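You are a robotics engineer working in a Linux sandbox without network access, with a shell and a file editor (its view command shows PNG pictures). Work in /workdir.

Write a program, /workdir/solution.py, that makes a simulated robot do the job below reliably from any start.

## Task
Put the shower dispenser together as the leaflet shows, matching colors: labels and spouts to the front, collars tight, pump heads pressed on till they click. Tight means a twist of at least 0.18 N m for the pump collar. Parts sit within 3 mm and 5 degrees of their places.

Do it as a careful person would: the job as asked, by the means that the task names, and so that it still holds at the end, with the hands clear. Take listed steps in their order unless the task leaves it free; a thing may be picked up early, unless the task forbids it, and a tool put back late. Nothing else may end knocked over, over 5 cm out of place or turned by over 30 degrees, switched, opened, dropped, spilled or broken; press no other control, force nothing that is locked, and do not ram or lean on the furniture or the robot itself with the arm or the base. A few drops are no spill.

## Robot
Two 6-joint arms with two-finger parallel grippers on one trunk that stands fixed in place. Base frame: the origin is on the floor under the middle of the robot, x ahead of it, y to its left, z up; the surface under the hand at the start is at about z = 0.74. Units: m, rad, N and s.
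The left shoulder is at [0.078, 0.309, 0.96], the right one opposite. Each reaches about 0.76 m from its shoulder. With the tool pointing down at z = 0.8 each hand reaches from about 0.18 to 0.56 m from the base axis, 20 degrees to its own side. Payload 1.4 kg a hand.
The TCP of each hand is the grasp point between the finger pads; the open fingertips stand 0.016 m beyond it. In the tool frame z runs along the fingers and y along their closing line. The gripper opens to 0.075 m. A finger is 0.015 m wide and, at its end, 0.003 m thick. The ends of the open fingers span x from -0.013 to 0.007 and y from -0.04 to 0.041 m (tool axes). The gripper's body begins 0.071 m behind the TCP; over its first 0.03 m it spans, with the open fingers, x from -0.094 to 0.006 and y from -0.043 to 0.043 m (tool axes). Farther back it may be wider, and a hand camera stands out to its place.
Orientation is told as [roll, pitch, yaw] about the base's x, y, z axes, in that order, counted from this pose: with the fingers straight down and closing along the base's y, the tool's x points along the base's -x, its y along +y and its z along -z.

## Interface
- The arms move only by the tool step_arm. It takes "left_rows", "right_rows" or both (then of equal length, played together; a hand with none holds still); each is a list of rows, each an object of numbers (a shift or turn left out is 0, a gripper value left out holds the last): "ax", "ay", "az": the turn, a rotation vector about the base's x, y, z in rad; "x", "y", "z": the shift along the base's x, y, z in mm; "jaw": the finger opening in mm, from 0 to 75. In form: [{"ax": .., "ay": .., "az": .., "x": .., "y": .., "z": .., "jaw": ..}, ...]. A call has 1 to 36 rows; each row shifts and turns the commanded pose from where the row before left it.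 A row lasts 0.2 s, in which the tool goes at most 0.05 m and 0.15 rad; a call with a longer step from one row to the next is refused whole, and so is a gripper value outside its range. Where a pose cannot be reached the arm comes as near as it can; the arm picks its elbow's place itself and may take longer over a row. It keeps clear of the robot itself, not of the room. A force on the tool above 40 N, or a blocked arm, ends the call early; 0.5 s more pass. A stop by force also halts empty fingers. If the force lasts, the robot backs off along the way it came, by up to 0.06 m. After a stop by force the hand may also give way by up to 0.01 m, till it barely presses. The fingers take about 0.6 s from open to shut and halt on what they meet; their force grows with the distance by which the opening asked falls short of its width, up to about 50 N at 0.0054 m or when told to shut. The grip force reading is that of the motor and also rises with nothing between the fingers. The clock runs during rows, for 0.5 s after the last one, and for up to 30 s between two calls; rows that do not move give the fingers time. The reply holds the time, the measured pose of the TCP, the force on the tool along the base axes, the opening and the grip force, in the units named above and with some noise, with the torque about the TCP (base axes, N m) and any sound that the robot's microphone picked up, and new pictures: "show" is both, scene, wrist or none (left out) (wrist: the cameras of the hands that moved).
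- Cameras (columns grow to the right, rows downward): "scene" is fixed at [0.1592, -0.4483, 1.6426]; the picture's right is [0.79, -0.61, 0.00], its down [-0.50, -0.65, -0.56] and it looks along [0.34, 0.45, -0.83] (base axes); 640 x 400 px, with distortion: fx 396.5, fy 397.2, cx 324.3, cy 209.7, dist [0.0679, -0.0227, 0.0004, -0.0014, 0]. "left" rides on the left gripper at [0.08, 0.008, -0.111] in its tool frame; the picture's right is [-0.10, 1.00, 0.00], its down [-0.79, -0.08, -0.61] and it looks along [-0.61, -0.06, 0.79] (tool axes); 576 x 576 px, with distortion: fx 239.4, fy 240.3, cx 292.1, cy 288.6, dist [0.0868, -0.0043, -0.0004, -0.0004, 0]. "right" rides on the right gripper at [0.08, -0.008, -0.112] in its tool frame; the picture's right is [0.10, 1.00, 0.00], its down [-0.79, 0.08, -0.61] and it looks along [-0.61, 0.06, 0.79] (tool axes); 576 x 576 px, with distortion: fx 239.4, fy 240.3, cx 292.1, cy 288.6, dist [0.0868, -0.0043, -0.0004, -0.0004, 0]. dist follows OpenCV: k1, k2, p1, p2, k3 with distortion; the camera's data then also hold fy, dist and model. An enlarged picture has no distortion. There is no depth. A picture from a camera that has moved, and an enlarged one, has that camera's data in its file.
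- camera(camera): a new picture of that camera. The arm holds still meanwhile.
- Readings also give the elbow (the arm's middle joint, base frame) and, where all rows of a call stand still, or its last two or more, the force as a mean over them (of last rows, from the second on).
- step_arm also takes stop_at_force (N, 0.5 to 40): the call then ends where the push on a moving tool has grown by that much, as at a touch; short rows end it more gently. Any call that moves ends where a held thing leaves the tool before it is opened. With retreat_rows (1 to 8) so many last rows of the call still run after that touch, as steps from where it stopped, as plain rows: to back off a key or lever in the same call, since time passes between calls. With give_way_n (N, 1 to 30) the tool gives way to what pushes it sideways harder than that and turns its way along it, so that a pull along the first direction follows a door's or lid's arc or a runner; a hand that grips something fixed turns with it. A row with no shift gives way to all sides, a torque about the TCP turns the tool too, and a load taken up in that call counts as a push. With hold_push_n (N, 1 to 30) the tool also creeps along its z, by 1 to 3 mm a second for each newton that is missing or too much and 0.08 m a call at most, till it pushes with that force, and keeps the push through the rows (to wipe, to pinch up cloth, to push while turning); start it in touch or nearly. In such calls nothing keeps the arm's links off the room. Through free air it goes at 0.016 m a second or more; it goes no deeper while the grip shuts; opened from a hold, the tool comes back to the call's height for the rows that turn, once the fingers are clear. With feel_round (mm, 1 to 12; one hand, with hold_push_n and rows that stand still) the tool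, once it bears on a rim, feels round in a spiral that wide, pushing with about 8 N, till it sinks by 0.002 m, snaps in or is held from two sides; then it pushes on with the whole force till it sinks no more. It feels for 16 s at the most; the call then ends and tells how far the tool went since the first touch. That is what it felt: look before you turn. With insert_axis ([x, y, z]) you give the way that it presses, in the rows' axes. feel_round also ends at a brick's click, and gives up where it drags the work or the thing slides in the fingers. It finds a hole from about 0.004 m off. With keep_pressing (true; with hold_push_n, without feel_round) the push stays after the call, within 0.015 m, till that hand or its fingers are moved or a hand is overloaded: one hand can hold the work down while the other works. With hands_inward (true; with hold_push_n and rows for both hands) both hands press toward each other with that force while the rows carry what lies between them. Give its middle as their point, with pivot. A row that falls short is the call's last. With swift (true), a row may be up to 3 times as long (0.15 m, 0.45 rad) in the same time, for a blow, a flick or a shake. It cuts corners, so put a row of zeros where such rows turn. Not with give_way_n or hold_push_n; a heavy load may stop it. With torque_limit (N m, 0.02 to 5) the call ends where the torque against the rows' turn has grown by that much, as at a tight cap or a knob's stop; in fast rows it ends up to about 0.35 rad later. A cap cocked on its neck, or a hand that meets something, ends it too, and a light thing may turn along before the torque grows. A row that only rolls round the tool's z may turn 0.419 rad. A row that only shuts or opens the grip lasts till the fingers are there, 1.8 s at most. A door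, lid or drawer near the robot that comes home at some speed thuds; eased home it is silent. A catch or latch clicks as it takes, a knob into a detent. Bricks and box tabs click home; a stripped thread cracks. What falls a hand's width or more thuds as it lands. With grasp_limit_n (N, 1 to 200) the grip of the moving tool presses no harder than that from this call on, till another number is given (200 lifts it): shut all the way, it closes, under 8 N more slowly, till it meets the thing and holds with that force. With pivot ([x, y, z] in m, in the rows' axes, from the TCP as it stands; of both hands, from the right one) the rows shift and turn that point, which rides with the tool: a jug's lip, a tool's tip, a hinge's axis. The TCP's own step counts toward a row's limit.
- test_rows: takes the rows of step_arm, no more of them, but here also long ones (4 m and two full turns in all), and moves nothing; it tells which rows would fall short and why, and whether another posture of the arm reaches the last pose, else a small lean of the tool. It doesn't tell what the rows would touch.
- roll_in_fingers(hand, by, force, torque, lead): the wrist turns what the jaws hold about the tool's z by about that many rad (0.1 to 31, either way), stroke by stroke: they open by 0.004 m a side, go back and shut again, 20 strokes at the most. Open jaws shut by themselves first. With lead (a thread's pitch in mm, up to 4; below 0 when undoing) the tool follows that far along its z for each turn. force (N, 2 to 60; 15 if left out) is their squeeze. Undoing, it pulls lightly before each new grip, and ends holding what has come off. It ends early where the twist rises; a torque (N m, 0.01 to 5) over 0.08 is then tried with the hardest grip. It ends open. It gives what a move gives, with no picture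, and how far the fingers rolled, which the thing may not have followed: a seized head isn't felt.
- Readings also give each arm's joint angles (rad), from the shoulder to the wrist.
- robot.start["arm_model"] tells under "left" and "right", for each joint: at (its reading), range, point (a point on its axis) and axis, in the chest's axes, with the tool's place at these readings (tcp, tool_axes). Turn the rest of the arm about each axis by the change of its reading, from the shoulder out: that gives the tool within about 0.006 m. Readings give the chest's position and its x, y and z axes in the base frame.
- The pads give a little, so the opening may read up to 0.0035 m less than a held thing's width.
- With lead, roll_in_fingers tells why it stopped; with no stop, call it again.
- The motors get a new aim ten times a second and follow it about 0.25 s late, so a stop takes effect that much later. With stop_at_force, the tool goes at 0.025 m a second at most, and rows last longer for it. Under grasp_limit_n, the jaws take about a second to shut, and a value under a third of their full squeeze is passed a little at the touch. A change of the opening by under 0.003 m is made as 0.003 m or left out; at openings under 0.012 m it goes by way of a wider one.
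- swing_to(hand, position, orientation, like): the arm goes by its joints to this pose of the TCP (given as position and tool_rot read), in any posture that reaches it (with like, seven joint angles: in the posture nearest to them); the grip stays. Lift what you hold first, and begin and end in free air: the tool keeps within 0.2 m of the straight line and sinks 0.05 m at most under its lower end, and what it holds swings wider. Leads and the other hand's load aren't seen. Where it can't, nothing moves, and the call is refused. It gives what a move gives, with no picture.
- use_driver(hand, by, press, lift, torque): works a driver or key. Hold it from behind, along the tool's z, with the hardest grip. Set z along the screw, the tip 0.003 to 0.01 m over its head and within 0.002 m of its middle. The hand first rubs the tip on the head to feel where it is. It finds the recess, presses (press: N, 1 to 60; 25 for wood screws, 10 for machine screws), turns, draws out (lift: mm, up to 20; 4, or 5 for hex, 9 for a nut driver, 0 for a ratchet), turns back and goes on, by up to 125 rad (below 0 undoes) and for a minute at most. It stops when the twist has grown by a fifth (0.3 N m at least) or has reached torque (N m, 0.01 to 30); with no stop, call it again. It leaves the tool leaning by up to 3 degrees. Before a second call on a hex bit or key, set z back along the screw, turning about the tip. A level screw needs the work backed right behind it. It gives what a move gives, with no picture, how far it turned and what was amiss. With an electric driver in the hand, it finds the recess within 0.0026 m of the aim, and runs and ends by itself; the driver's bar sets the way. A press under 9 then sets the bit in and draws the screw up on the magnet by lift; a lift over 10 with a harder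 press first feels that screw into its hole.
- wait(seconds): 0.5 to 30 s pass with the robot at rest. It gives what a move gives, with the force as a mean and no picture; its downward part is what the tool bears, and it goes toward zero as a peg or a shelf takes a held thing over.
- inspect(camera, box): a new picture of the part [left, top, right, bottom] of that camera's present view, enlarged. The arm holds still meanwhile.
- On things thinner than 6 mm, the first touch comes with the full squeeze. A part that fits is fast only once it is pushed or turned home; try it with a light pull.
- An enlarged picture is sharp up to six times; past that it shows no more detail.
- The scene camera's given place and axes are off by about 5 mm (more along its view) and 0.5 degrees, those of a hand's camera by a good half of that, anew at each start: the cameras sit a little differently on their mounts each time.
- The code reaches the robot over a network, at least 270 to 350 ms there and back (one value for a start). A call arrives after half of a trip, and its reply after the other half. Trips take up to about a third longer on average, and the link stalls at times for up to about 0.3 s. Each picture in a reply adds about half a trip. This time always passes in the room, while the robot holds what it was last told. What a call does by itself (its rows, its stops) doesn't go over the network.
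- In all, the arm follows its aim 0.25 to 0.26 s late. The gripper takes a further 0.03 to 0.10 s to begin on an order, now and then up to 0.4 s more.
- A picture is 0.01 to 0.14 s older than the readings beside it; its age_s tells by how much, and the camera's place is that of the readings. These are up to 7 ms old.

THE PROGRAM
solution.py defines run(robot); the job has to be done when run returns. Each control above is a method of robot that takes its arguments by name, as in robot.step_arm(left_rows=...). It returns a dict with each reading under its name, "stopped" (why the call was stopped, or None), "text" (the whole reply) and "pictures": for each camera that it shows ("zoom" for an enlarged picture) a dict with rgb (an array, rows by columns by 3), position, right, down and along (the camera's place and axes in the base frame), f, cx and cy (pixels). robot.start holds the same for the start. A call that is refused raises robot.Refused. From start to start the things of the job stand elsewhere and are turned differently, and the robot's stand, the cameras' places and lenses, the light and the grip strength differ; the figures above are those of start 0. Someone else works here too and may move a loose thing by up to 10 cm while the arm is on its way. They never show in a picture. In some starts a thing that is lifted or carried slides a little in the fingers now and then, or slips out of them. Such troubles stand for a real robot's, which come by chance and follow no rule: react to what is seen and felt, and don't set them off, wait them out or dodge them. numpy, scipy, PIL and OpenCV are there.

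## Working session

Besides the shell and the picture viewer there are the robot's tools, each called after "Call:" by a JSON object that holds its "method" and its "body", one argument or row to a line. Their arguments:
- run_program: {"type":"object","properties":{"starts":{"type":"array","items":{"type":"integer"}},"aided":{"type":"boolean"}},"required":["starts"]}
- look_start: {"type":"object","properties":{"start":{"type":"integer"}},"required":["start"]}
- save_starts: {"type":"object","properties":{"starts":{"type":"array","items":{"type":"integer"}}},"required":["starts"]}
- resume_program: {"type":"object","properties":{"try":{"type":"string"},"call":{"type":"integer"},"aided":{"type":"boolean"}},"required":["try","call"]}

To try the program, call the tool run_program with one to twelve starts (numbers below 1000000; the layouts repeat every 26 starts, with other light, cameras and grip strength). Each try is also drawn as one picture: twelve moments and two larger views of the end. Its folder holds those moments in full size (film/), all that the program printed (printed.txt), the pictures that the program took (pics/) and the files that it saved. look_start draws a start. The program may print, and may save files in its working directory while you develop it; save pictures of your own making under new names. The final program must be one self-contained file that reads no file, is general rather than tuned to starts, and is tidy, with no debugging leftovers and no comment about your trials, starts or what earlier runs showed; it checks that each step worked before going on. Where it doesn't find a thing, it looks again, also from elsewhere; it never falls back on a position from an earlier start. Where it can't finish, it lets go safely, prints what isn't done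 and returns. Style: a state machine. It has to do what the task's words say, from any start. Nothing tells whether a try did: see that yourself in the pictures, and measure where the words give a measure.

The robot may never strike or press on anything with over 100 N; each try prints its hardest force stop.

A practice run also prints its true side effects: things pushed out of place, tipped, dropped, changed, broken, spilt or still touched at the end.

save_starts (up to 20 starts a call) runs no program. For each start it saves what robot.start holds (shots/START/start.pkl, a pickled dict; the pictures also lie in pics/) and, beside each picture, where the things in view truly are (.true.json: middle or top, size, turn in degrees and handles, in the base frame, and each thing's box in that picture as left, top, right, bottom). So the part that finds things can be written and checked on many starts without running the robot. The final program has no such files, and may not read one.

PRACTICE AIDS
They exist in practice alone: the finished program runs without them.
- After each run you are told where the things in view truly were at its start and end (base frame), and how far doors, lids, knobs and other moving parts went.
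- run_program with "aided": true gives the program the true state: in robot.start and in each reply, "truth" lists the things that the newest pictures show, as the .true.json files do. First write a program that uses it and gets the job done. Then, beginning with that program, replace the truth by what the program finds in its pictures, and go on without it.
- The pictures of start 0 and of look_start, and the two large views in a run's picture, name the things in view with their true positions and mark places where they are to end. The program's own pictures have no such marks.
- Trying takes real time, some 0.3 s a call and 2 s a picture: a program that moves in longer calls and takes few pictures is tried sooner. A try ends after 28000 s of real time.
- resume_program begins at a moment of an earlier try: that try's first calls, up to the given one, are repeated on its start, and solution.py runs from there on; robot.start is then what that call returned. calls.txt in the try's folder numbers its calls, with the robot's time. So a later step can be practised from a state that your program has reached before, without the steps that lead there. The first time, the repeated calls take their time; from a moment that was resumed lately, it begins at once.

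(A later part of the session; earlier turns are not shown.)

```bash
cd /workdir && cat src/f_parts.py src/g_world.py src/d_belief.py
```

```text
# ----------------------------------------------------------------------------------------------------- the parts

PAD = 6 * MM
OVER_RIM, OVER_WAY = 4.5 * MM, 14 * MM
ALL_ROUND = np.arange(0, 360, 10)


def grips(point, headings, leans, width, merit=0.0, slant=0.0):
    """Tool poses in a part's frame that have the pads at a point, the widths they close on, and their merits."""
    heading, lean = (a.ravel() * DEG for a in np.meshgrid(headings, leans))
    tools = shift(*np.array(point) * MM) @ turn(Y, slant * DEG) @ leaning(heading, lean) @ shift(z=-PAD)
    return tools, np.full(len(tools), width * MM), np.full(len(tools), merit)


@dataclass
class Rest:
    """A way to lie on the table: the pose at yaw 0, the yaws to try in a search and how well the pose then holds."""
    pose: np.ndarray
    yaws: np.ndarray
    sigma: np.ndarray


def standing(yaws=(0,), height=0.0, sigma=(0.4, 0.25)):
    return Rest(shift(z=height * MM), np.array(yaws) * DEG, spread([60, 60, sigma[0]], [sigma[1], sigma[1], 8]))


def lying(height, tilt=90, sigma=(6, 6)):
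    return Rest(shift(z=height * MM) @ turn(Y, tilt * DEG), np.arange(0, 360, 15) * DEG,
                spread([60, 60, sigma[0]], [sigma[1], sigma[1], 8]))


@dataclass(eq=False)
class Kind:
    """A kind of part."""
    shape: Shape
    size: float                     # of the spot that it makes in a picture
    support: float                  # the share of its outline that a picture has to show to find it
    rests: list                     # the ways in which it may lie, the usual one first
    holds: list = field(default_factory=list)       # sets of grips, the best first
    yaws: tuple = (0,)              # at which it may be put in its place
    rims: tuple = ((0, 1),)         # on its way down: the heights at which it meets one, and its leeway there, in mm
    lift: float = 0.05              # how far it is lifted straight up
    drop: float = 0.0               # how far over its place it may be let go
    aside: tuple = (0, 0)           # how far it keeps to the back at its last rim and at its first one, in mm

    def __post_init__(self):
        self.entry = self.rims[0][0] * MM + OVER_WAY
        self.round = len(self.yaws) > 2
        self.foot = self.shape.points[self.shape.points[:, Z] < MM]
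        if self.holds:
            self.grips, self.widths, self.merits = (np.concatenate(column) for column in zip(*self.holds))
            self.usual = np.nonzero((self.merits == 0) & (self.grips[:, Z, Z] < -0.6))[0][::3]


UPRIGHT, ANY_LEAN = np.arange(-12, 80, 6), np.arange(-135, 180, 7.5)
SQUARE, FULL_TURN = (0, 90, 180, 270), range(0, 360, 20)
HOLDER = Kind(holder_shape(), 0.12, 0.46, [standing(range(-40, 41, 8), sigma=(0.2, 0.05))])
RACK = Kind(rack_shape(), 0.07, 0.42, [standing(range(-24, 25, 8), sigma=(0.2, 0.05))])
TROUGH = Kind(trough_shape(), 0.06, 0.5, [standing(range(0, 180, 6))],
              [grips((x, 0, 18.5), (90, 270), UPRIGHT, 2) for x in (-19.5, 19.5)], (0, 180), ((28, 2.5), (6, 1.3)),
              aside=(0.5, -4.5))
BOTTLE = Kind(bottle_shape(), 0.07, 0.42, [standing(range(0, 90, 10), sigma=(4, 3)), lying(26, sigma=(6, 5)),
                                           lying(14, 72)],
              [grips((0, 0, 123), ALL_ROUND, ANY_LEAN, 24)]
              + [grips((0, 0, z), SQUARE, ANY_LEAN, 52, -0.7) for z in (30, 55, 85)], (0,), ((28, 1.2),))
YOKE = Kind(yoke_shape(), 0.06, 0.46, [standing(range(0, 180, 6), 12, (3, 0.4)), standing(range(0, 180, 6))],
            [grips((0, y, 8 - abs(slant) / 4), (90, 270), np.arange(-48, 60, 6), 44, -abs(y) / 300 - (slant / 12) ** 2, slant)
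             for y in (0, -34, 34) for slant in (0, -7, 7, -14, 14, -17, 17)], (0, 180), ((22.7, 1.3),), drop=0.008)
PUMP = Kind(pump_shape(), 0.025, 0.4, [lying(2.5, 85, (3, 2))],
            [grips((0, 0, 126), ALL_ROUND, UPRIGHT, 14), grips((0, 0, 122), ALL_ROUND, ANY_LEAN, 14, -1.5)],
            FULL_TURN, ((108, 3),), 0.125)
COLLAR = Kind(collar_shape(), 0.03, 0.34, [standing()], [grips((0, 0, 15), ALL_ROUND, UPRIGHT, 31)], FULL_TURN,
              ((42, 3), (8, 1.2)))
HEAD = Kind(head_shape(), 0.028, 0.44, [standing(range(0, 360, 15))],
            [grips((0, 0, 19), [h for h in ALL_ROUND if abs(np.cos(h * DEG)) > 0.6], UPRIGHT, 25)], (0,), ((10, 0.9),))


class Thing(Frame):
    def __init__(self, belief, name, kind, tint):
        super().__init__(belief, Room, np.eye(4), spread(1, 1))
        self.name, self.kind, self.shape, self.tint = name, kind, kind.shape, tint
        self.known = False
        self.label = np.zeros(4)

    @property
    def points(self):
        return apply(self.pose, self.shape.points)

    @property
    def centre(self):
        return apply(self.pose, self.shape.centre[None])[0]

    @property
    def tilt(self):
        return np.arccos(np.clip(self.pose[Z, Z], -1, 1))

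    @property
    def bearers(self):
        """The things that this one rides on, the nearest first."""
        return [self.parent] + self.parent.bearers if isinstance(self.parent, Thing) else []

    @property
    def mislabelled(self):
        """Whether the label has been seen on another face than the one at -x."""
        return self.label.max() > self.label[0] + 0.5

    def face_label(self):
        if self.mislabelled:
            k = int(np.argmax(self.label))
            self.rename(turn(Z, k * np.pi / 2))
            self.label = np.roll(self.label, -k)


# ----------------------------------------------------------------------------------------------------- the world

BOARD_IN_RACK, BOARD_IN_HOLDER = shift(-0.11, 0.26), shift(-0.045)
BOARD_HALF, TABLE_AREA = np.array([0.16, 0.39]), np.array([[-0.21, -0.52], [0.36, 0.56]])
LEAFLET = shift(0.18, 0.01) @ turn(Y, 24 * DEG), Shape([block(0, 80, -215, 215, 0, 290)])
TRAY = shift(0.25, 0.39), Shape([block(0, 330, -100, 100, -8, 12)])
PLATFORM = np.eye(4), Shape([block(-300, 150, -420, 420, 500, 950)])


class World:
    """What is known of the arms and the things, and how pictures add to it."""

    def __init__(self, start):
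        self.belief = belief = Belief()
        self.arms = [Arm(belief, name, start) for name in SIDES]
        self.holder, self.rack = Thing(belief, 'holder', HOLDER, 'wood'), Thing(belief, 'rack', RACK, 'wood')
        self.trough, self.yoke = Thing(belief, 'trough', TROUGH, 'white'), Thing(belief, 'yoke', YOKE, 'wood')
        self.bottles = [Thing(belief, colour + ' bottle', BOTTLE, colour) for colour in COLOURS]
        self.heads = [Thing(belief, colour + ' head', HEAD, colour) for colour in COLOURS]
        self.pumps = [Thing(belief, f'pump {k}', PUMP, 'white') for k in (1, 2, 3)]
        self.collars = [Thing(belief, f'collar {k}', COLLAR, 'black') for k in (1, 2, 3)]
        self.things = [self.holder, self.rack, *self.bottles, self.yoke, self.trough, *self.pumps, *self.collars,
                       *self.heads]

    @property
    def board(self):
        return self.rack.pose @ BOARD_IN_RACK if self.rack.known else self.holder.pose @ BOARD_IN_HOLDER

    def other(self, arm):
        return self.arms[arm is self.arms[0]]

    def known(self, *but):
        return [thing for thing in self.things if thing not in but and all(t.known for t in [thing, *thing.bearers])]

    def carried(self, thing):
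        return any(arm.held is thing for arm in self.arms)

    def ground(self, points, border=0.0):
        """The height of the mat or the table under points."""
        if not (self.rack.known or self.holder.known):
            return np.full(points.shape[:-1], MAT)
        on_board = (np.abs(apply(inverse(self.board), points)[..., :2]) < BOARD_HALF + border).all(-1)
        return np.where(on_board, MAT, TABLE)

    def on_table(self, points):
        if not (self.rack.known or self.holder.known):
            return np.ones(points.shape[:-1], bool)
        xy = apply(inverse(self.board), points)[..., :2]
        return ((xy > TABLE_AREA[0]) & (xy < TABLE_AREA[1])).all(-1)

    def bodies(self, but=None):
        """The poses and shapes of all that may hide a thing."""
        return ([(thing.pose, thing.shape) for thing in self.known(but)]
                + [(arm.pose, hand_shape(round(arm.width / MM))) for arm in self.arms])

    def blockers(self, camera, but=None):
        view = inverse(camera.pose)
        return np.vstack([apply(view @ T, shape.triangles) for T, shape in self.bodies(but)])

    def match(self, picture, thing):
        """Matches a thing's outline where it is thought to be."""
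        T, J = self.belief.relative(picture.camera, thing)
        return register(picture, thing.shape, thing.tint, T, J @ self.belief.cov @ J.T,
                        self.blockers(picture.camera, thing))

    def match_guess(self, picture, thing, T, rest):
        """Matches a thing's outline from a guessed pose, of which only the place in the picture is sure."""
        seen, J = inverse(picture.camera.pose) @ T, adjoint(inverse(T)) @ picture.camera.jacobian()
        A = adjoint(pose(T[:3, :3].T, thing.shape.centre))
        cov = J @ self.belief.cov @ J.T + (A * rest.sigma ** 2) @ A.T + 1e-12 * np.eye(6)
        across = skew(unit(apply(seen, thing.shape.centre[None])[0])) @ seen[:3, :3]
        H = np.c_[across, -across @ skew(thing.shape.centre)] / (0.002 + 0.04 * thing.shape.radius)
        return register(picture, thing.shape, thing.tint, seen, np.linalg.inv(np.linalg.inv(cov) + H.T @ H),
                        self.blockers(picture.camera, thing))

    def accept(self, picture, thing, match):
        self.belief.learn(picture.camera, thing, match.T, match.info, match.pull)
        if thing.kind is BOTTLE:
            self.read_label(picture, thing)

    def watch(self, picture, thing, insist=False):
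        """Corrects the estimate by a thing in a picture. Tells whether it is there, or None if that can't be seen.
        To insist is to allow that the thing has slid or that the arms are farther off than they use to be."""
        match, needed = self.match(picture, thing), max(0.31, 0.72 * thing.kind.support)
        if insist and match.support < 0.55:
            cov = self.belief.cov.copy()
            self.doubt(thing)
            wider = self.match(picture, thing)
            if wider.points >= 20 and wider.support > max(needed + 0.05, match.support + 0.08):
                match = wider
            else:
                self.belief.cov = cov
        if match.points < 20:
            return None
        if match.support > needed:
            self.accept(picture, thing, match)
        return bool(match.support > needed)

    def doubt(self, thing):
        thing = [thing, *thing.bearers][-1]
        if self.carried(thing):
            pads = apply(inverse(thing.local), np.array([[0, 0, PAD]]))[0]
            thing.loosen(spread([4, 0.5, 4], [2, 9, 2]), thing.parent.pose, pads)
        else:
            thing.loosen(spread([5, 5, 0.1], [0.05, 0.05, 3]), about=thing.shape.centre)
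        for arm in self.arms:
            arm.posture.loosen(2)

    def check_mount(self, picture, arm):
        """Finds from the fingers' outline where the camera sits on its hand."""
        T, J = self.belief.relative(arm.camera, arm)
        shape = hand_shape(round(arm.width / MM))
        match = register(picture, shape, 'black', T, J @ self.belief.cov @ J.T, np.zeros((0, 3, 3)))
        if match.support > 0.36:
            self.belief.learn(arm.camera, arm, match.T, 0.3 * match.info, 0.3 * match.pull)

    def guesses(self, chart, kind, middle, radius):
        """Poses on the table at which a chart may show a kind of thing, the likeliest first."""
        found = []
        for rest in kind.rests:
            centre = apply(rest.pose, kind.shape.centre[None])[0]
            for spot in chart.spots(middle, radius, MAT + centre[Z], kind.size):
                poses = (shift(*spot[:2], self.ground(spot[None], 0.01)[0]) @ turn(Z, rest.yaws)
                         @ shift(*-centre[:2]) @ rest.pose)
                fits = chart.overlay(kind.shape, poses, 0.008 + 0.7 * kind.shape.radius)
                found += [(score, T, rest) for score, T in sorted(fits, key=lambda fit: -fit[0])[:2]]
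        found.sort(key=lambda guess: -guess[0])
        return [guess for guess in found[:6] if guess[0] > max(0.3, 0.6 * found[0][0])]

    def search(self, picture, thing, middle, radius):
        """Looks for a thing on the table round a point. Tells whether it was found."""
        def allowed(places):
            return self.on_table(places) if thing.tint in HUES else self.ground(places, -0.006) == MAT

        chart, best = Chart(picture, thing.tint, self.bodies(thing), allowed), None
        for _, T, rest in self.guesses(chart, thing.kind, middle, radius):
            match = self.match_guess(picture, thing, T, rest)
            there = picture.camera.pose @ match.T
            centre = apply(there, thing.shape.centre[None])
            score = chart.overlay(thing.shape, there[None], 0.0)[0][0]
            free = all(o.shape.distance(apply(inverse(o.pose), centre))[0] > 0.004 for o in self.known(thing))
            whole = picture.inside(picture.project(apply(match.T, thing.shape.points))).mean() > 0.75
            if (free and whole and match.points >= 40 and match.support > thing.kind.support and score > 0.38
                    and (best is None or score + match.support > best[0])):
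                best = score + match.support, T, rest, match
        if best is None:
            return False
        _, T, rest, match = best
        thing.restart(Room, T, rest.sigma, thing.shape.centre)
        thing.known, thing.label = True, np.zeros(4)
        self.accept(picture, thing, match)
        return True

    def read_dots(self, picture):
        """How much of each colour shows on the floor of each socket."""
        spots = np.array([[(SOCKET_X + r * np.cos(a), y + r * np.sin(a), FLOOR) for r in (3, 7, 11) for a in range(6)]
                          for y in SOCKETS]) * MM
        uv = picture.project(apply(inverse(picture.camera.pose) @ self.holder.pose, spots))
        return np.array([(sample(picture.likeness(colour), uv) * picture.inside(uv)).mean(1) for colour in COLOURS])

    def read_label(self, picture, bottle):
        """Gathers which face of a bottle has the label."""
        T = inverse(picture.camera.pose) @ bottle.pose
        label = [(-26, y, z) for y in (-14, 0, 14) for z in (50, 60, 70, 80, 89)]
        bare = [(-26, y, z) for y in (-14, 0, 14) for z in (12, 22, 33, 99)]
        blockers = self.blockers(picture.camera, bottle)
        for k in range(4):
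            face = T @ turn(Z, k * np.pi / 2)
            P = apply(face, np.array(label + bare) * MM)
            uv = picture.project(P)
            seen = picture.inside(uv) & (unit(P) @ face[:3, X] > 0.2) & ~hidden(P, blockers)
            like = sample(picture.likeness(bottle.tint), uv[:, None])[:, 0]
            on, off = like[:len(label)][seen[:len(label)]], like[len(label):][seen[len(label):]]
            if len(on) >= 5 and len(off) >= 3 and off.mean() > 0.6:
                bottle.label[k] += np.clip(5 * (off.mean() - on.mean() - 0.4), -1, 1)


# ------------------------------------------------------------------------------------------------- the estimate

class Belief:
    """A Kalman filter over the small errors of everything that is estimated, six numbers for each."""

    def __init__(self):
        self.cov = np.zeros((0, 0))
        self.members = []

    def add(self, member, sigma):
        self.cov = np.pad(self.cov, (0, 6))
        self.cov[-6:, -6:] = np.diag(sigma ** 2)
        self.members.append(member)
        return slice(len(self.cov) - 6, len(self.cov))

    def relative(self, a, b):
        """The pose of frame b in frame a, and how the errors twist it."""
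        return inverse(a.pose) @ b.pose, adjoint(inverse(b.pose)) @ (b.jacobian() - a.jacobian())

    def learn(self, a, b, T, info, pull=0.0):
        """Takes in a measurement of the pose of frame b in frame a."""
        x = np.zeros(len(self.cov))
        for _ in range(3):
            now, J = self.relative(a, b)
            gain = self.cov @ J.T @ np.linalg.inv(np.eye(6) + info @ J @ self.cov @ J.T)
            step = gain @ (pull - info @ (twist_of(inverse(T) @ now) - J @ x)) - x
            x += step
            for member in self.members:
                member.correct(step[member.slot])
        self.cov -= gain @ (info @ J @ self.cov)
        self.cov = (self.cov + self.cov.T) / 2


class JointErrors:
    def __init__(self, belief, sigma):
        self.belief, self.sigma, self.value = belief, sigma, np.zeros(6)
        self.slot = belief.add(self, sigma)

    def correct(self, step):
        self.value += step

    def loosen(self, times):
        self.belief.cov[self.slot, self.slot] += np.diag((times * self.sigma) ** 2)

    def fade(self, kept):
        """Keeps only this share of what is known of each error."""
        cov = self.belief.cov
        self.value *= kept
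        cov[self.slot] *= kept[:, None]
        cov[:, self.slot] *= kept
        cov[self.slot, self.slot] += np.diag(self.sigma ** 2 * (1 - kept ** 2))


class Room:
    """The frame that all others hang on."""
    pose = np.eye(4)

    @staticmethod
    def jacobian():
        return 0.0


class Frame:
    """An estimated pose that rides on a parent frame."""

    def __init__(self, belief, parent, local, sigma):
        self.belief, self.parent, self.local = belief, parent, local
        self.slot = belief.add(self, sigma)

    @property
    def pose(self):
        return self.parent.pose @ self.local

    def jacobian(self):
        J = np.zeros((6, len(self.belief.cov)))
        J[:, self.slot] = adjoint(self.pose)
        return J + self.parent.jacobian()

    def correct(self, step):
        self.local = self.local @ motion(step)

    def cov_along(self, axes, sigma, about=(0, 0, 0)):
        """The covariance of a twist whose deviations are given along other axes, about a point of this frame."""
        A = adjoint(pose(self.pose[:3, :3].T @ axes[:3, :3], about))
        return (A * sigma ** 2) @ A.T

    def loosen(self, sigma, axes=Room.pose, about=(0, 0, 0)):
        self.belief.cov[self.slot, self.slot] += self.cov_along(axes, sigma, about)

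    def restart(self, parent, T, sigma, about=(0, 0, 0)):
        """Forgets what was known, and takes the frame to be at the pose T."""
        self.parent, self.local = parent, inverse(parent.pose) @ T
        self.belief.cov[self.slot] = self.belief.cov[:, self.slot] = 0
        self.loosen(sigma, about=about)

    def hang_on(self, parent):
        """Lets the frame ride on another parent from now on, with all that is known of it."""
        self.local, J = self.belief.relative(parent, self)
        self.parent = parent
        cov = self.belief.cov
        cov[self.slot] = J @ cov
        cov[:, self.slot] = cov @ J.T

    def rename(self, change):
        """Turns the frame within its thing, by one of the thing's symmetries."""
        A, cov = adjoint(inverse(change)), self.belief.cov
        self.local = self.local @ change
        cov[self.slot] = A @ cov[self.slot]
        cov[:, self.slot] = cov[:, self.slot] @ A.T
```

```bash
cd /workdir && cat src/h_planner.py; cat dev/rec.py; cat dev/ed.py; cat build.sh; cat ov.py
```

```text
# ------------------------------------------------------------------------------------------------------ planning

FINGER_ROOM, RELEASE_ROOM = 9 * MM, 5 * MM
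TIPS_OVER = 28 * MM
VIEW_TILT = 13 * DEG
STROKE_STEP = 7.5 * DEG


def resample(corners, parts):
    """Cuts a path at evenly spaced places, where each of its legs counts as so many parts."""
    total = np.r_[0, np.cumsum(parts)]
    places = np.linspace(0, total[-1], int(np.ceil(total[-1])) + 1)
    return np.stack([np.interp(places, total, column) for column in np.transpose(corners)], 1)


def opening(width, room):
    return min(OPEN, width + 2 * room)


def from_above(tools):
    """Which tool poses don't point up and have a closing line that is about level."""
    return (tools[:, Z, Z] < 0.1) & (np.abs(tools[:, Z, Y]) < 0.4)


@dataclass
class Move:
    """An arm's way to take a thing to a pose: the grip is the tool's pose in the thing's frame."""
    arm: Arm
    grip: np.ndarray
    width: float
    target: np.ndarray
    final: bool
    worth: float


class Planner:
    """Chooses grips, places and ways that the arms can reach and that keep them clear of everything."""

    def __init__(self, world):
        self.world = world

    def gaps(self, points, radii, *but):
        """How far balls are from the table and from the things that stand on it."""
        world = self.world
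        bodies = [(thing.pose, thing.shape) for thing in world.known(*but) if not world.carried(thing)] + [PLATFORM]
        if world.rack.known or world.holder.known:
            bodies += [(world.board @ T, shape) for T, shape in (LEAFLET, TRAY)]
        gap = points[..., Z] - world.ground(points, 0.01)
        for T, shape in bodies:
            local = apply(inverse(T), points)
            near = length(local - shape.centre) < shape.radius + radii + 0.05
            gap[near] = np.minimum(gap[near], shape.distance(local[near]))
        return gap - radii

    def body(self, arm, q):
        """Balls that fill an arm and what it holds."""
        points, radii = arm.balls(q, arm.jaw)
        if arm.held is None:
            return points, radii
        load = apply(arm.tools(q) @ arm.held.local, arm.held.shape.points)
        return np.concatenate([points, load], -2), np.r_[radii, np.full(load.shape[-2], 2 * MM)]

    def apart(self, arm, q, other_q=None):
        """How far an arm is from the other one."""
        other = self.world.other(arm)
        (a, ra), (b, rb) = self.body(arm, q), self.body(other, other.q if other_q is None else other_q)
        a, b = a[..., TIPS - 2:, None, :], b.reshape(-1, len(rb), 3)[:, TIPS - 2:].reshape(-1, 3)
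        rb = np.resize(rb[TIPS - 2:], len(b))
        return (length(a - b) - ra[TIPS - 2:, None] - rb).min((-1, -2))

    def room(self, arm, q):
        return np.minimum(self.gaps(*self.body(arm, q)).min(-1), self.apart(arm, q) - 0.02)

    def raised(self, arm, q, height, inward):
        """Joint angles that have the tool higher and nearer to the shoulder, leaning as it may."""
        q = q.copy()
        step = np.array([-inward * np.cos(q[0]), -inward * np.sin(q[0]), height]) / 5
        for _ in range(5):
            frames = chain(arm.base.pose, q)
            twists = joint_twists(frames)[:, 1:4]
            J = np.vstack([twists[:3] + np.cross(twists[3:].T, frames[-1, :3, 3]).T, 0.06 * twists[3:]])
            q[1:4] += np.linalg.solve(J.T @ J + 0.001 * np.eye(3), J.T @ np.r_[step, 0, 0, 0])
            q[1:4] = np.clip(q, LOWEST + 0.1, HIGHEST - 0.1)[1:4]
        return q

    def route(self, arm, goal):
        """The corners of a free way to some joint angles, or None."""
        best = (-4 * MM, None)
        ends = self.room(arm, np.array([arm.q, goal]))
        for inward, height in [(0, 0)] + [(i, h) for i in (0, 0.07, 0.15) for h in (0.04, 0.08, 0.13, 0.19, 0.26)]:
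            top = min(arm.pose[Z, 3], arm.tools(goal)[Z, 3]) + height
            corners = np.array([arm.q] + [self.raised(arm, q, max(top - arm.tools(q)[Z, 3], 0.3 * height), inward)
                                          for q in (arm.q, goal) if height] + [goal])
            q = resample(corners, np.abs(np.diff(corners, axis=0)) @ [35, 35, 30, 15, 12, 7] + 0.01)
            gone = np.r_[0, np.cumsum(length(np.diff(arm.tools(q)[:, :3, 3], axis=0)))]
            need = np.minimum(0.035, np.minimum(ends[0] + 0.3 * gone, ends[1] + 0.3 * (gone[-1] - gone)) - 2 * MM)
            room = self.room(arm, q)
            if (room >= need).all():
                return corners
            best = max(best, (np.min(room - np.minimum(need, 0.012)), corners), key=lambda way: way[0])
        return best[1]

    def viewpoint(self, arm, points, heading, elevation, distance, busy=None):
        """Joint angles from which an arm's camera sees some points, as nearly as can be from the given direction and
        distance. With busy, the arm keeps clear of the other one at these joint angles, the last of them not hiding
        the points."""
        target = points.mean(0)
        a, e, d = (v.ravel() for v in np.meshgrid(np.arange(-120, 121, 10) * DEG, np.arange(16, 75, 8) * DEG,
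                                                  (0.26, 0.32, 0.38, 0.44, 0.5)))
        places = target - leaning(a, np.pi / 2 - e)[:, :3, Z] * d[:, None]
        q = arm.joints(shift(*places.T) @ leaning(a, np.pi / 2 - e - VIEW_TILT) @ shift(*-arm.eye[:3, 3]))
        cost = (a - heading) ** 2 + 4 * (e - elevation) ** 2 + 60 * (d - distance) ** 2 + 0.2 * q[:, 4] ** 2
        q, cost = np.vstack([q, arm.q]), np.r_[cost + 0.3, self.view_cost(arm, target, heading, elevation, distance)]
        order = [k for k in np.argsort(cost) if arm.margin(q[k]) > 6 * DEG][:150]
        q, cost = q[order], cost[order]
        balls, radii = self.body(arm, q)
        free = (self.gaps(balls, radii).min(-1) > 0.04) & (np.abs(balls[..., Y]).max(-1) < 0.56)
        if busy is not None:
            free &= self.apart(arm, q, busy) > 0.06
        q, cost = q[free][:40], cost[free][:40]
        cameras = arm.tools(q) @ arm.eye
        triangles = np.vstack([apply(thing.pose, thing.shape.triangles) for thing in self.world.known()
                               if thing.shape.distance(apply(inverse(thing.pose), points)).min() > 0.004]
                              + [np.zeros((0, 3, 3))])
        for k, view in enumerate(inverse(cameras)):
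            lost = hidden(apply(view, points), apply(view, triangles))
            if busy is not None:
                centres, radii = self.world.other(arm).balls(busy[-1], 0.03)
                rays, centres = apply(view, points), apply(view, centres)
                nearest = np.clip(rays @ centres.T / length(rays)[:, None] ** 2, 0, 1)[..., None] * rays[:, None]
                lost |= (length(nearest - centres) < radii)[:, TIPS:].any(1)
            cost[k] += 5 * lost.mean()
        return q[np.argmin(cost)] if len(q) else None

    @staticmethod
    def view_cost(arm, target, heading, elevation, distance):
        """How far the view that an arm has now is from a wanted one."""
        sight, P = target - arm.camera.pose[:3, 3], apply(inverse(arm.camera.pose), target[None])[0]
        if not (abs(P[X]) < 0.4 * P[Z] and -0.65 * P[Z] < P[Y] < -0.35 * P[Z]):
            return np.inf
        return ((np.arctan2(sight[Y], sight[X]) - heading) ** 2 + 4 * (np.arcsin(-unit(sight)[Z]) - elevation) ** 2
                + 60 * (length(sight) - distance) ** 2)

    def rate(self, arm, thing, tools, widths, room, rise):
        """How good tool poses on a thing are, with the way up from them; minus infinity where they are of no use."""
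        shape, tools = tools.shape[:-2], tools.reshape(-1, 4, 4)
        widths, worth = np.broadcast_to(widths, shape).ravel(), np.full(len(tools), -np.inf)
        fit = np.nonzero(from_above(tools))[0]
        q = arm.joints(shift(z=np.array([0.0, 0.3, 0.65, 1.0]) * rise) @ tools[fit, None])
        margin = arm.margin(q).min(1)
        fit, q, margin = (a[margin > 2.5 * DEG] for a in (fit, q, margin))
        for width in np.unique(widths[fit]):
            k = widths[fit] == width
            gap = self.gaps(*arm.balls(q[k], opening(width, room)), thing).min(1)
            tips, rest = gap[:, :TIPS].min(1), gap[:, TIPS:].min(1)
            value = (ramp(margin[k], 0, 14 * DEG) ** 0.5 + ramp(rest, 0, 0.015) ** 0.5 + 0.5 * ramp(tips, -0.004, 0.004)
                     + 0.5 * -tools[fit[k], Z, Z] - 0.25 * q[k, 0, 4] ** 2 - 2 * tools[fit[k], Z, Y] ** 2
                     - np.maximum(tools[fit[k], Z, X] - 0.1, 0))
            worth[fit[k]] = np.where((rest > 2.5 * MM) & (tips > -4 * MM), value, -np.inf)
        return worth.reshape(shape)

    def takes(self, arm, thing, poses, chosen=slice(None)):
        """How good each grip is to pick a thing up at each of some poses."""
        kind = thing.kind
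        return kind.merits[chosen] + self.rate(arm, thing, poses[:, None] @ kind.grips[chosen], kind.widths[chosen],
                                               FINGER_ROOM, kind.lift)

    def gives(self, arm, thing, poses, grips, widths, rise):
        """For each grip, how good it is to put a thing down at each of some poses."""
        return self.rate(arm, thing, poses[:, None] @ grips, widths, RELEASE_ROOM, max(rise, 0.03))

    def stroke(self, collar, pads, width):
        """The arm, and its grips about a point one after the other, that turn a seated collar farthest clockwise."""
        best = (-np.inf, None, None)
        for arm in self.world.arms:
            toward = pads - arm.base.pose[:3, 3]
            headings = np.arctan2(toward[Y], toward[X]) - np.arange(-22, 23) * STROKE_STEP
            for lean in np.arange(0, 71, 5) * DEG:
                turns = leaning(headings, lean) @ shift(z=-PAD)
                worth = self.rate(arm, collar, shift(*pads) @ turns, width, RELEASE_ROOM, 0.04)
                for first, last in np.nonzero(np.diff(np.r_[0, worth > 1.2, 0]))[0].reshape(-1, 2):
                    value = (last - first) * STROKE_STEP - lean
                    best = max(best, (value, arm, turns[first:last]), key=lambda way: way[0])
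        return best[1:]

    def free_places(self, thing, rest):
        """Poses of a thing at rest on free parts of the mat, a few places with many yaws each."""
        world = self.world
        x, y = (a.ravel() for a in np.meshgrid(np.arange(-0.12, 0.11, 0.02), np.arange(-0.34, 0.35, 0.02)))
        spots = apply(world.board, np.c_[x, y, np.full(x.size, 0.012)])
        room = np.minimum(self.gaps(spots + [0, 0, 0.1], 0.0, thing), 0.09)
        for other in world.known(thing):
            room = np.minimum(room, other.shape.distance(apply(inverse(other.pose), spots)))
        rolls = rest.pose @ turn(Z, np.array(ALL_ROUND if thing.kind.round else SQUARE) * DEG)
        lie = rolls[np.argmax((rolls[:, Z, :3] @ thing.pose[Z, :3]).round(6))]
        turned = turn(Z, np.arange(0, 360, 20) * DEG) @ shift(*-apply(lie, thing.shape.centre[None])[0, :2]) @ lie
        poses = []
        for _ in range(7):
            spot = spots[np.argmax(room)]
            room = np.where(length(spots - spot) < 0.075, -1, room)
            there = shift(*spot[:2], MAT) @ turned
            points = apply(there, thing.shape.points)
            on_mat = (world.ground(points, 0.005) == MAT).all(1)
            points[..., Z] = np.maximum(points[..., Z], MAT + 0.014)
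            poses += list(there[on_mat & (self.gaps(points, 0.0, thing).min(1) > 0.0135)])
        return np.array(poses).reshape(-1, 4, 4)

    def options(self, thing):
        """For each arm that can take a thing as it is: the grips, their widths and their worth."""
        for arm in self.world.arms:
            if arm.held is thing:
                return [(arm, inverse(thing.local)[None], np.array([arm.width]), np.zeros(1))]
        found = []
        for arm in self.world.arms:
            worth = self.takes(arm, thing, thing.pose[None])[0]
            best = np.argsort(-worth)[:min(160, np.isfinite(worth).sum())]
            found += [(arm, thing.kind.grips[best], thing.kind.widths[best], worth[best])] if len(best) else []
        return found

    def best_move(self, thing, options, poses, bonus, rise, final):
        moves = []
        for arm, grips, widths, worth in options:
            total = self.gives(arm, thing, poses, grips, widths, rise) + worth + bonus[:, None]
            if np.isfinite(total).any():
                i, j = np.unravel_index(np.argmax(total), total.shape)
                moves.append(Move(arm, grips[j], widths[j], poses[i], final, total[i, j]))
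        return max(moves, key=lambda move: move.worth, default=None)

    def onward(self, thing, poses, goals, rise):
        """For poses on the way that differ only in place and yaw, the worth of the best move from each to a goal."""
        kind, best = thing.kind, np.full(len(poses), -np.inf)
        if not (len(poses) and len(goals)):
            return best
        able = np.nonzero(from_above(poses[0] @ kind.grips))[0]
        for arm in self.world.arms:
            worth = self.gives(arm, thing, goals, kind.grips[able], kind.widths[able], rise).max(0)
            chosen = np.argsort(-worth - kind.merits[able])[:min(60, np.isfinite(worth).sum())]
            if len(chosen):
                best = np.maximum(best, (self.takes(arm, thing, poses, able[chosen]) + worth[chosen]).max(1))
        return best

    def move(self, thing, goal, straight=True):
        """The next move of a thing towards its goal: straight there, or to where it can be taken anew."""
        kind, options = thing.kind, self.options(thing)
        goals = goal @ shift(z=kind.drop) @ turn(Z, np.array(kind.yaws) * DEG)
        move = self.best_move(thing, options, goals, np.zeros(len(goals)), kind.entry, True) if straight else None
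        if move or not options:
            return move
        upright = self.free_places(thing, kind.rests[0])
        handy = np.max([np.sort(self.takes(arm, thing, upright, kind.usual), 1)[:, -6] for arm in self.world.arms], 0)
        onward = np.maximum(self.onward(thing, upright, goals, kind.entry), handy - 6 + upright[:, X, X])
        move = self.best_move(thing, options, upright, onward, 0.0, False)
        if move or len(kind.rests) < 2:
            return move
        flat = self.free_places(thing, kind.rests[1])
        return self.best_move(thing, options, flat, self.onward(thing, flat, upright[::3], 0.0), 0.0, False)


"""Development only: records every call and reply."""
import time, pickle, cv2, numpy as np
def pack(r):
    r = dict(r)
    ps = {}
    for k, p in (r.get('pictures') or {}).items():
        p = dict(p); p['png'] = cv2.imencode('.png', p.pop('rgb'), [cv2.IMWRITE_PNG_COMPRESSION, 1])[1]; ps[k] = p
    r['pictures'] = ps
    return r
def unpack(r):
    r = dict(r); ps = {}
    for k, p in r['pictures'].items():
        p = dict(p); p['rgb'] = cv2.imdecode(p.pop('png'), 1); ps[k] = p
    r['pictures'] = ps
    return r
class Rec:
    def __init__(self, robot, path='rec.pkl'):
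        self._r = robot; self.Refused = robot.Refused; self.start = robot.start
        self._f = open(path, 'wb'); self.n = 0; self.tag = None; self.last = robot.start
        self._put('start', {}, robot.start)
    def _put(self, name, kw, r):
        pickle.dump((self.n, name, kw, pack(r), self.tag), self._f); self._f.flush()
    def __getattr__(self, name):
        def call(**kw):
            self.n += 1
            t = time.time(); r = getattr(self._r, name)(**kw); r['real'] = time.time() - t; r['cpu'] = time.process_time()
            self._put(name, kw, r); self.last = r
            return r
        return call
def load(path):
    out = []
    with open(path, 'rb') as f:
        while True:
            try: out.append(pickle.load(f))
            except EOFError: return out
def sub(path,old,new,count=1):
    path=path if path.startswith('/') else '/workdir/'+path
    s=open(path).read();assert s.count(old)>=1,(path,old);open(path,'w').write(s.replace(old,new,count))
def between(path,a,b,new):
    path=path if path.startswith('/') else '/workdir/'+path
    s=open(path).read();i=s.index(a);j=s.index(b,i+1) if b else len(s);open(path,'w').write(s[:i]+new+s[j:])
#!/bin/bash
# joins the sources into dev/main.py (the self-contained program)
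cat /workdir/src/[a-z]_*.py > /workdir/dev/main.py
"""python3 ov.py RUN n1 n2 ... : pictures of these calls with the matched outlines (green = prior, red = match)"""
from dev.dbg import *
from harness import entries
run=sys.argv[1];args=sys.argv[2:];opt={a[0]:float(a[2:]) for a in args if '=' in a};ns=[int(a) for a in args if '=' not in a]
W=World(pickle.load(open('shots/0/start.pkl','rb')));S={t.name:t.shape for t in W.things}
ov={}
for e in entries(f'runs/{run}/ov.pkl'): ov.setdefault(e[0],[]).append(e)
ims={}
for n,name,kw,r,tag in entries(f'runs/{run}/rec.pkl'):
    if n in ns and r['pictures']:
        p=Picture(list(rec.unpack(r)['pictures'].values())[0],None);im=np.uint8(255*(p.rgb/255)**.8).copy();txt=f'{n} {kw.get("camera","")[:1]}'
        for _,name,T,sup,poses,hands in ov.get(n,[]):
            bl=np.vstack([apply(P,S[k].triangles) for k,P in poses.items() if k!=name]+[apply(P,hand_shape(round(w/MM)).triangles) for P,w in hands])
            for TT,col in ([(poses[name],(0,255,0))] if opt.get('p') else [])+[(T,(255,0,0) if 'orange' not in name else (0,60,255))]:
                X_,_,_=outline(p,S[name],TT,bl,most=130)
                for q in p.project(apply(TT,X_)): cv2.circle(im,(int(q[0]*16),int(q[1]*16)),14,col,-1,cv2.LINE_AA,4)
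            txt+=' %s%.2f'%(name.split()[-1][:2] if name[-1].isalpha() else name[:2],sup)
        cv2.putText(im,txt,(4,22),0,.7,(0,0,0),4);cv2.putText(im,txt,(4,22),0,.7,(255,255,0),2);ims[n]=im
save([ims[n] for n in ns if n in ims],cols=int(opt.get('c',3)),scale=opt.get('s',.75))
```

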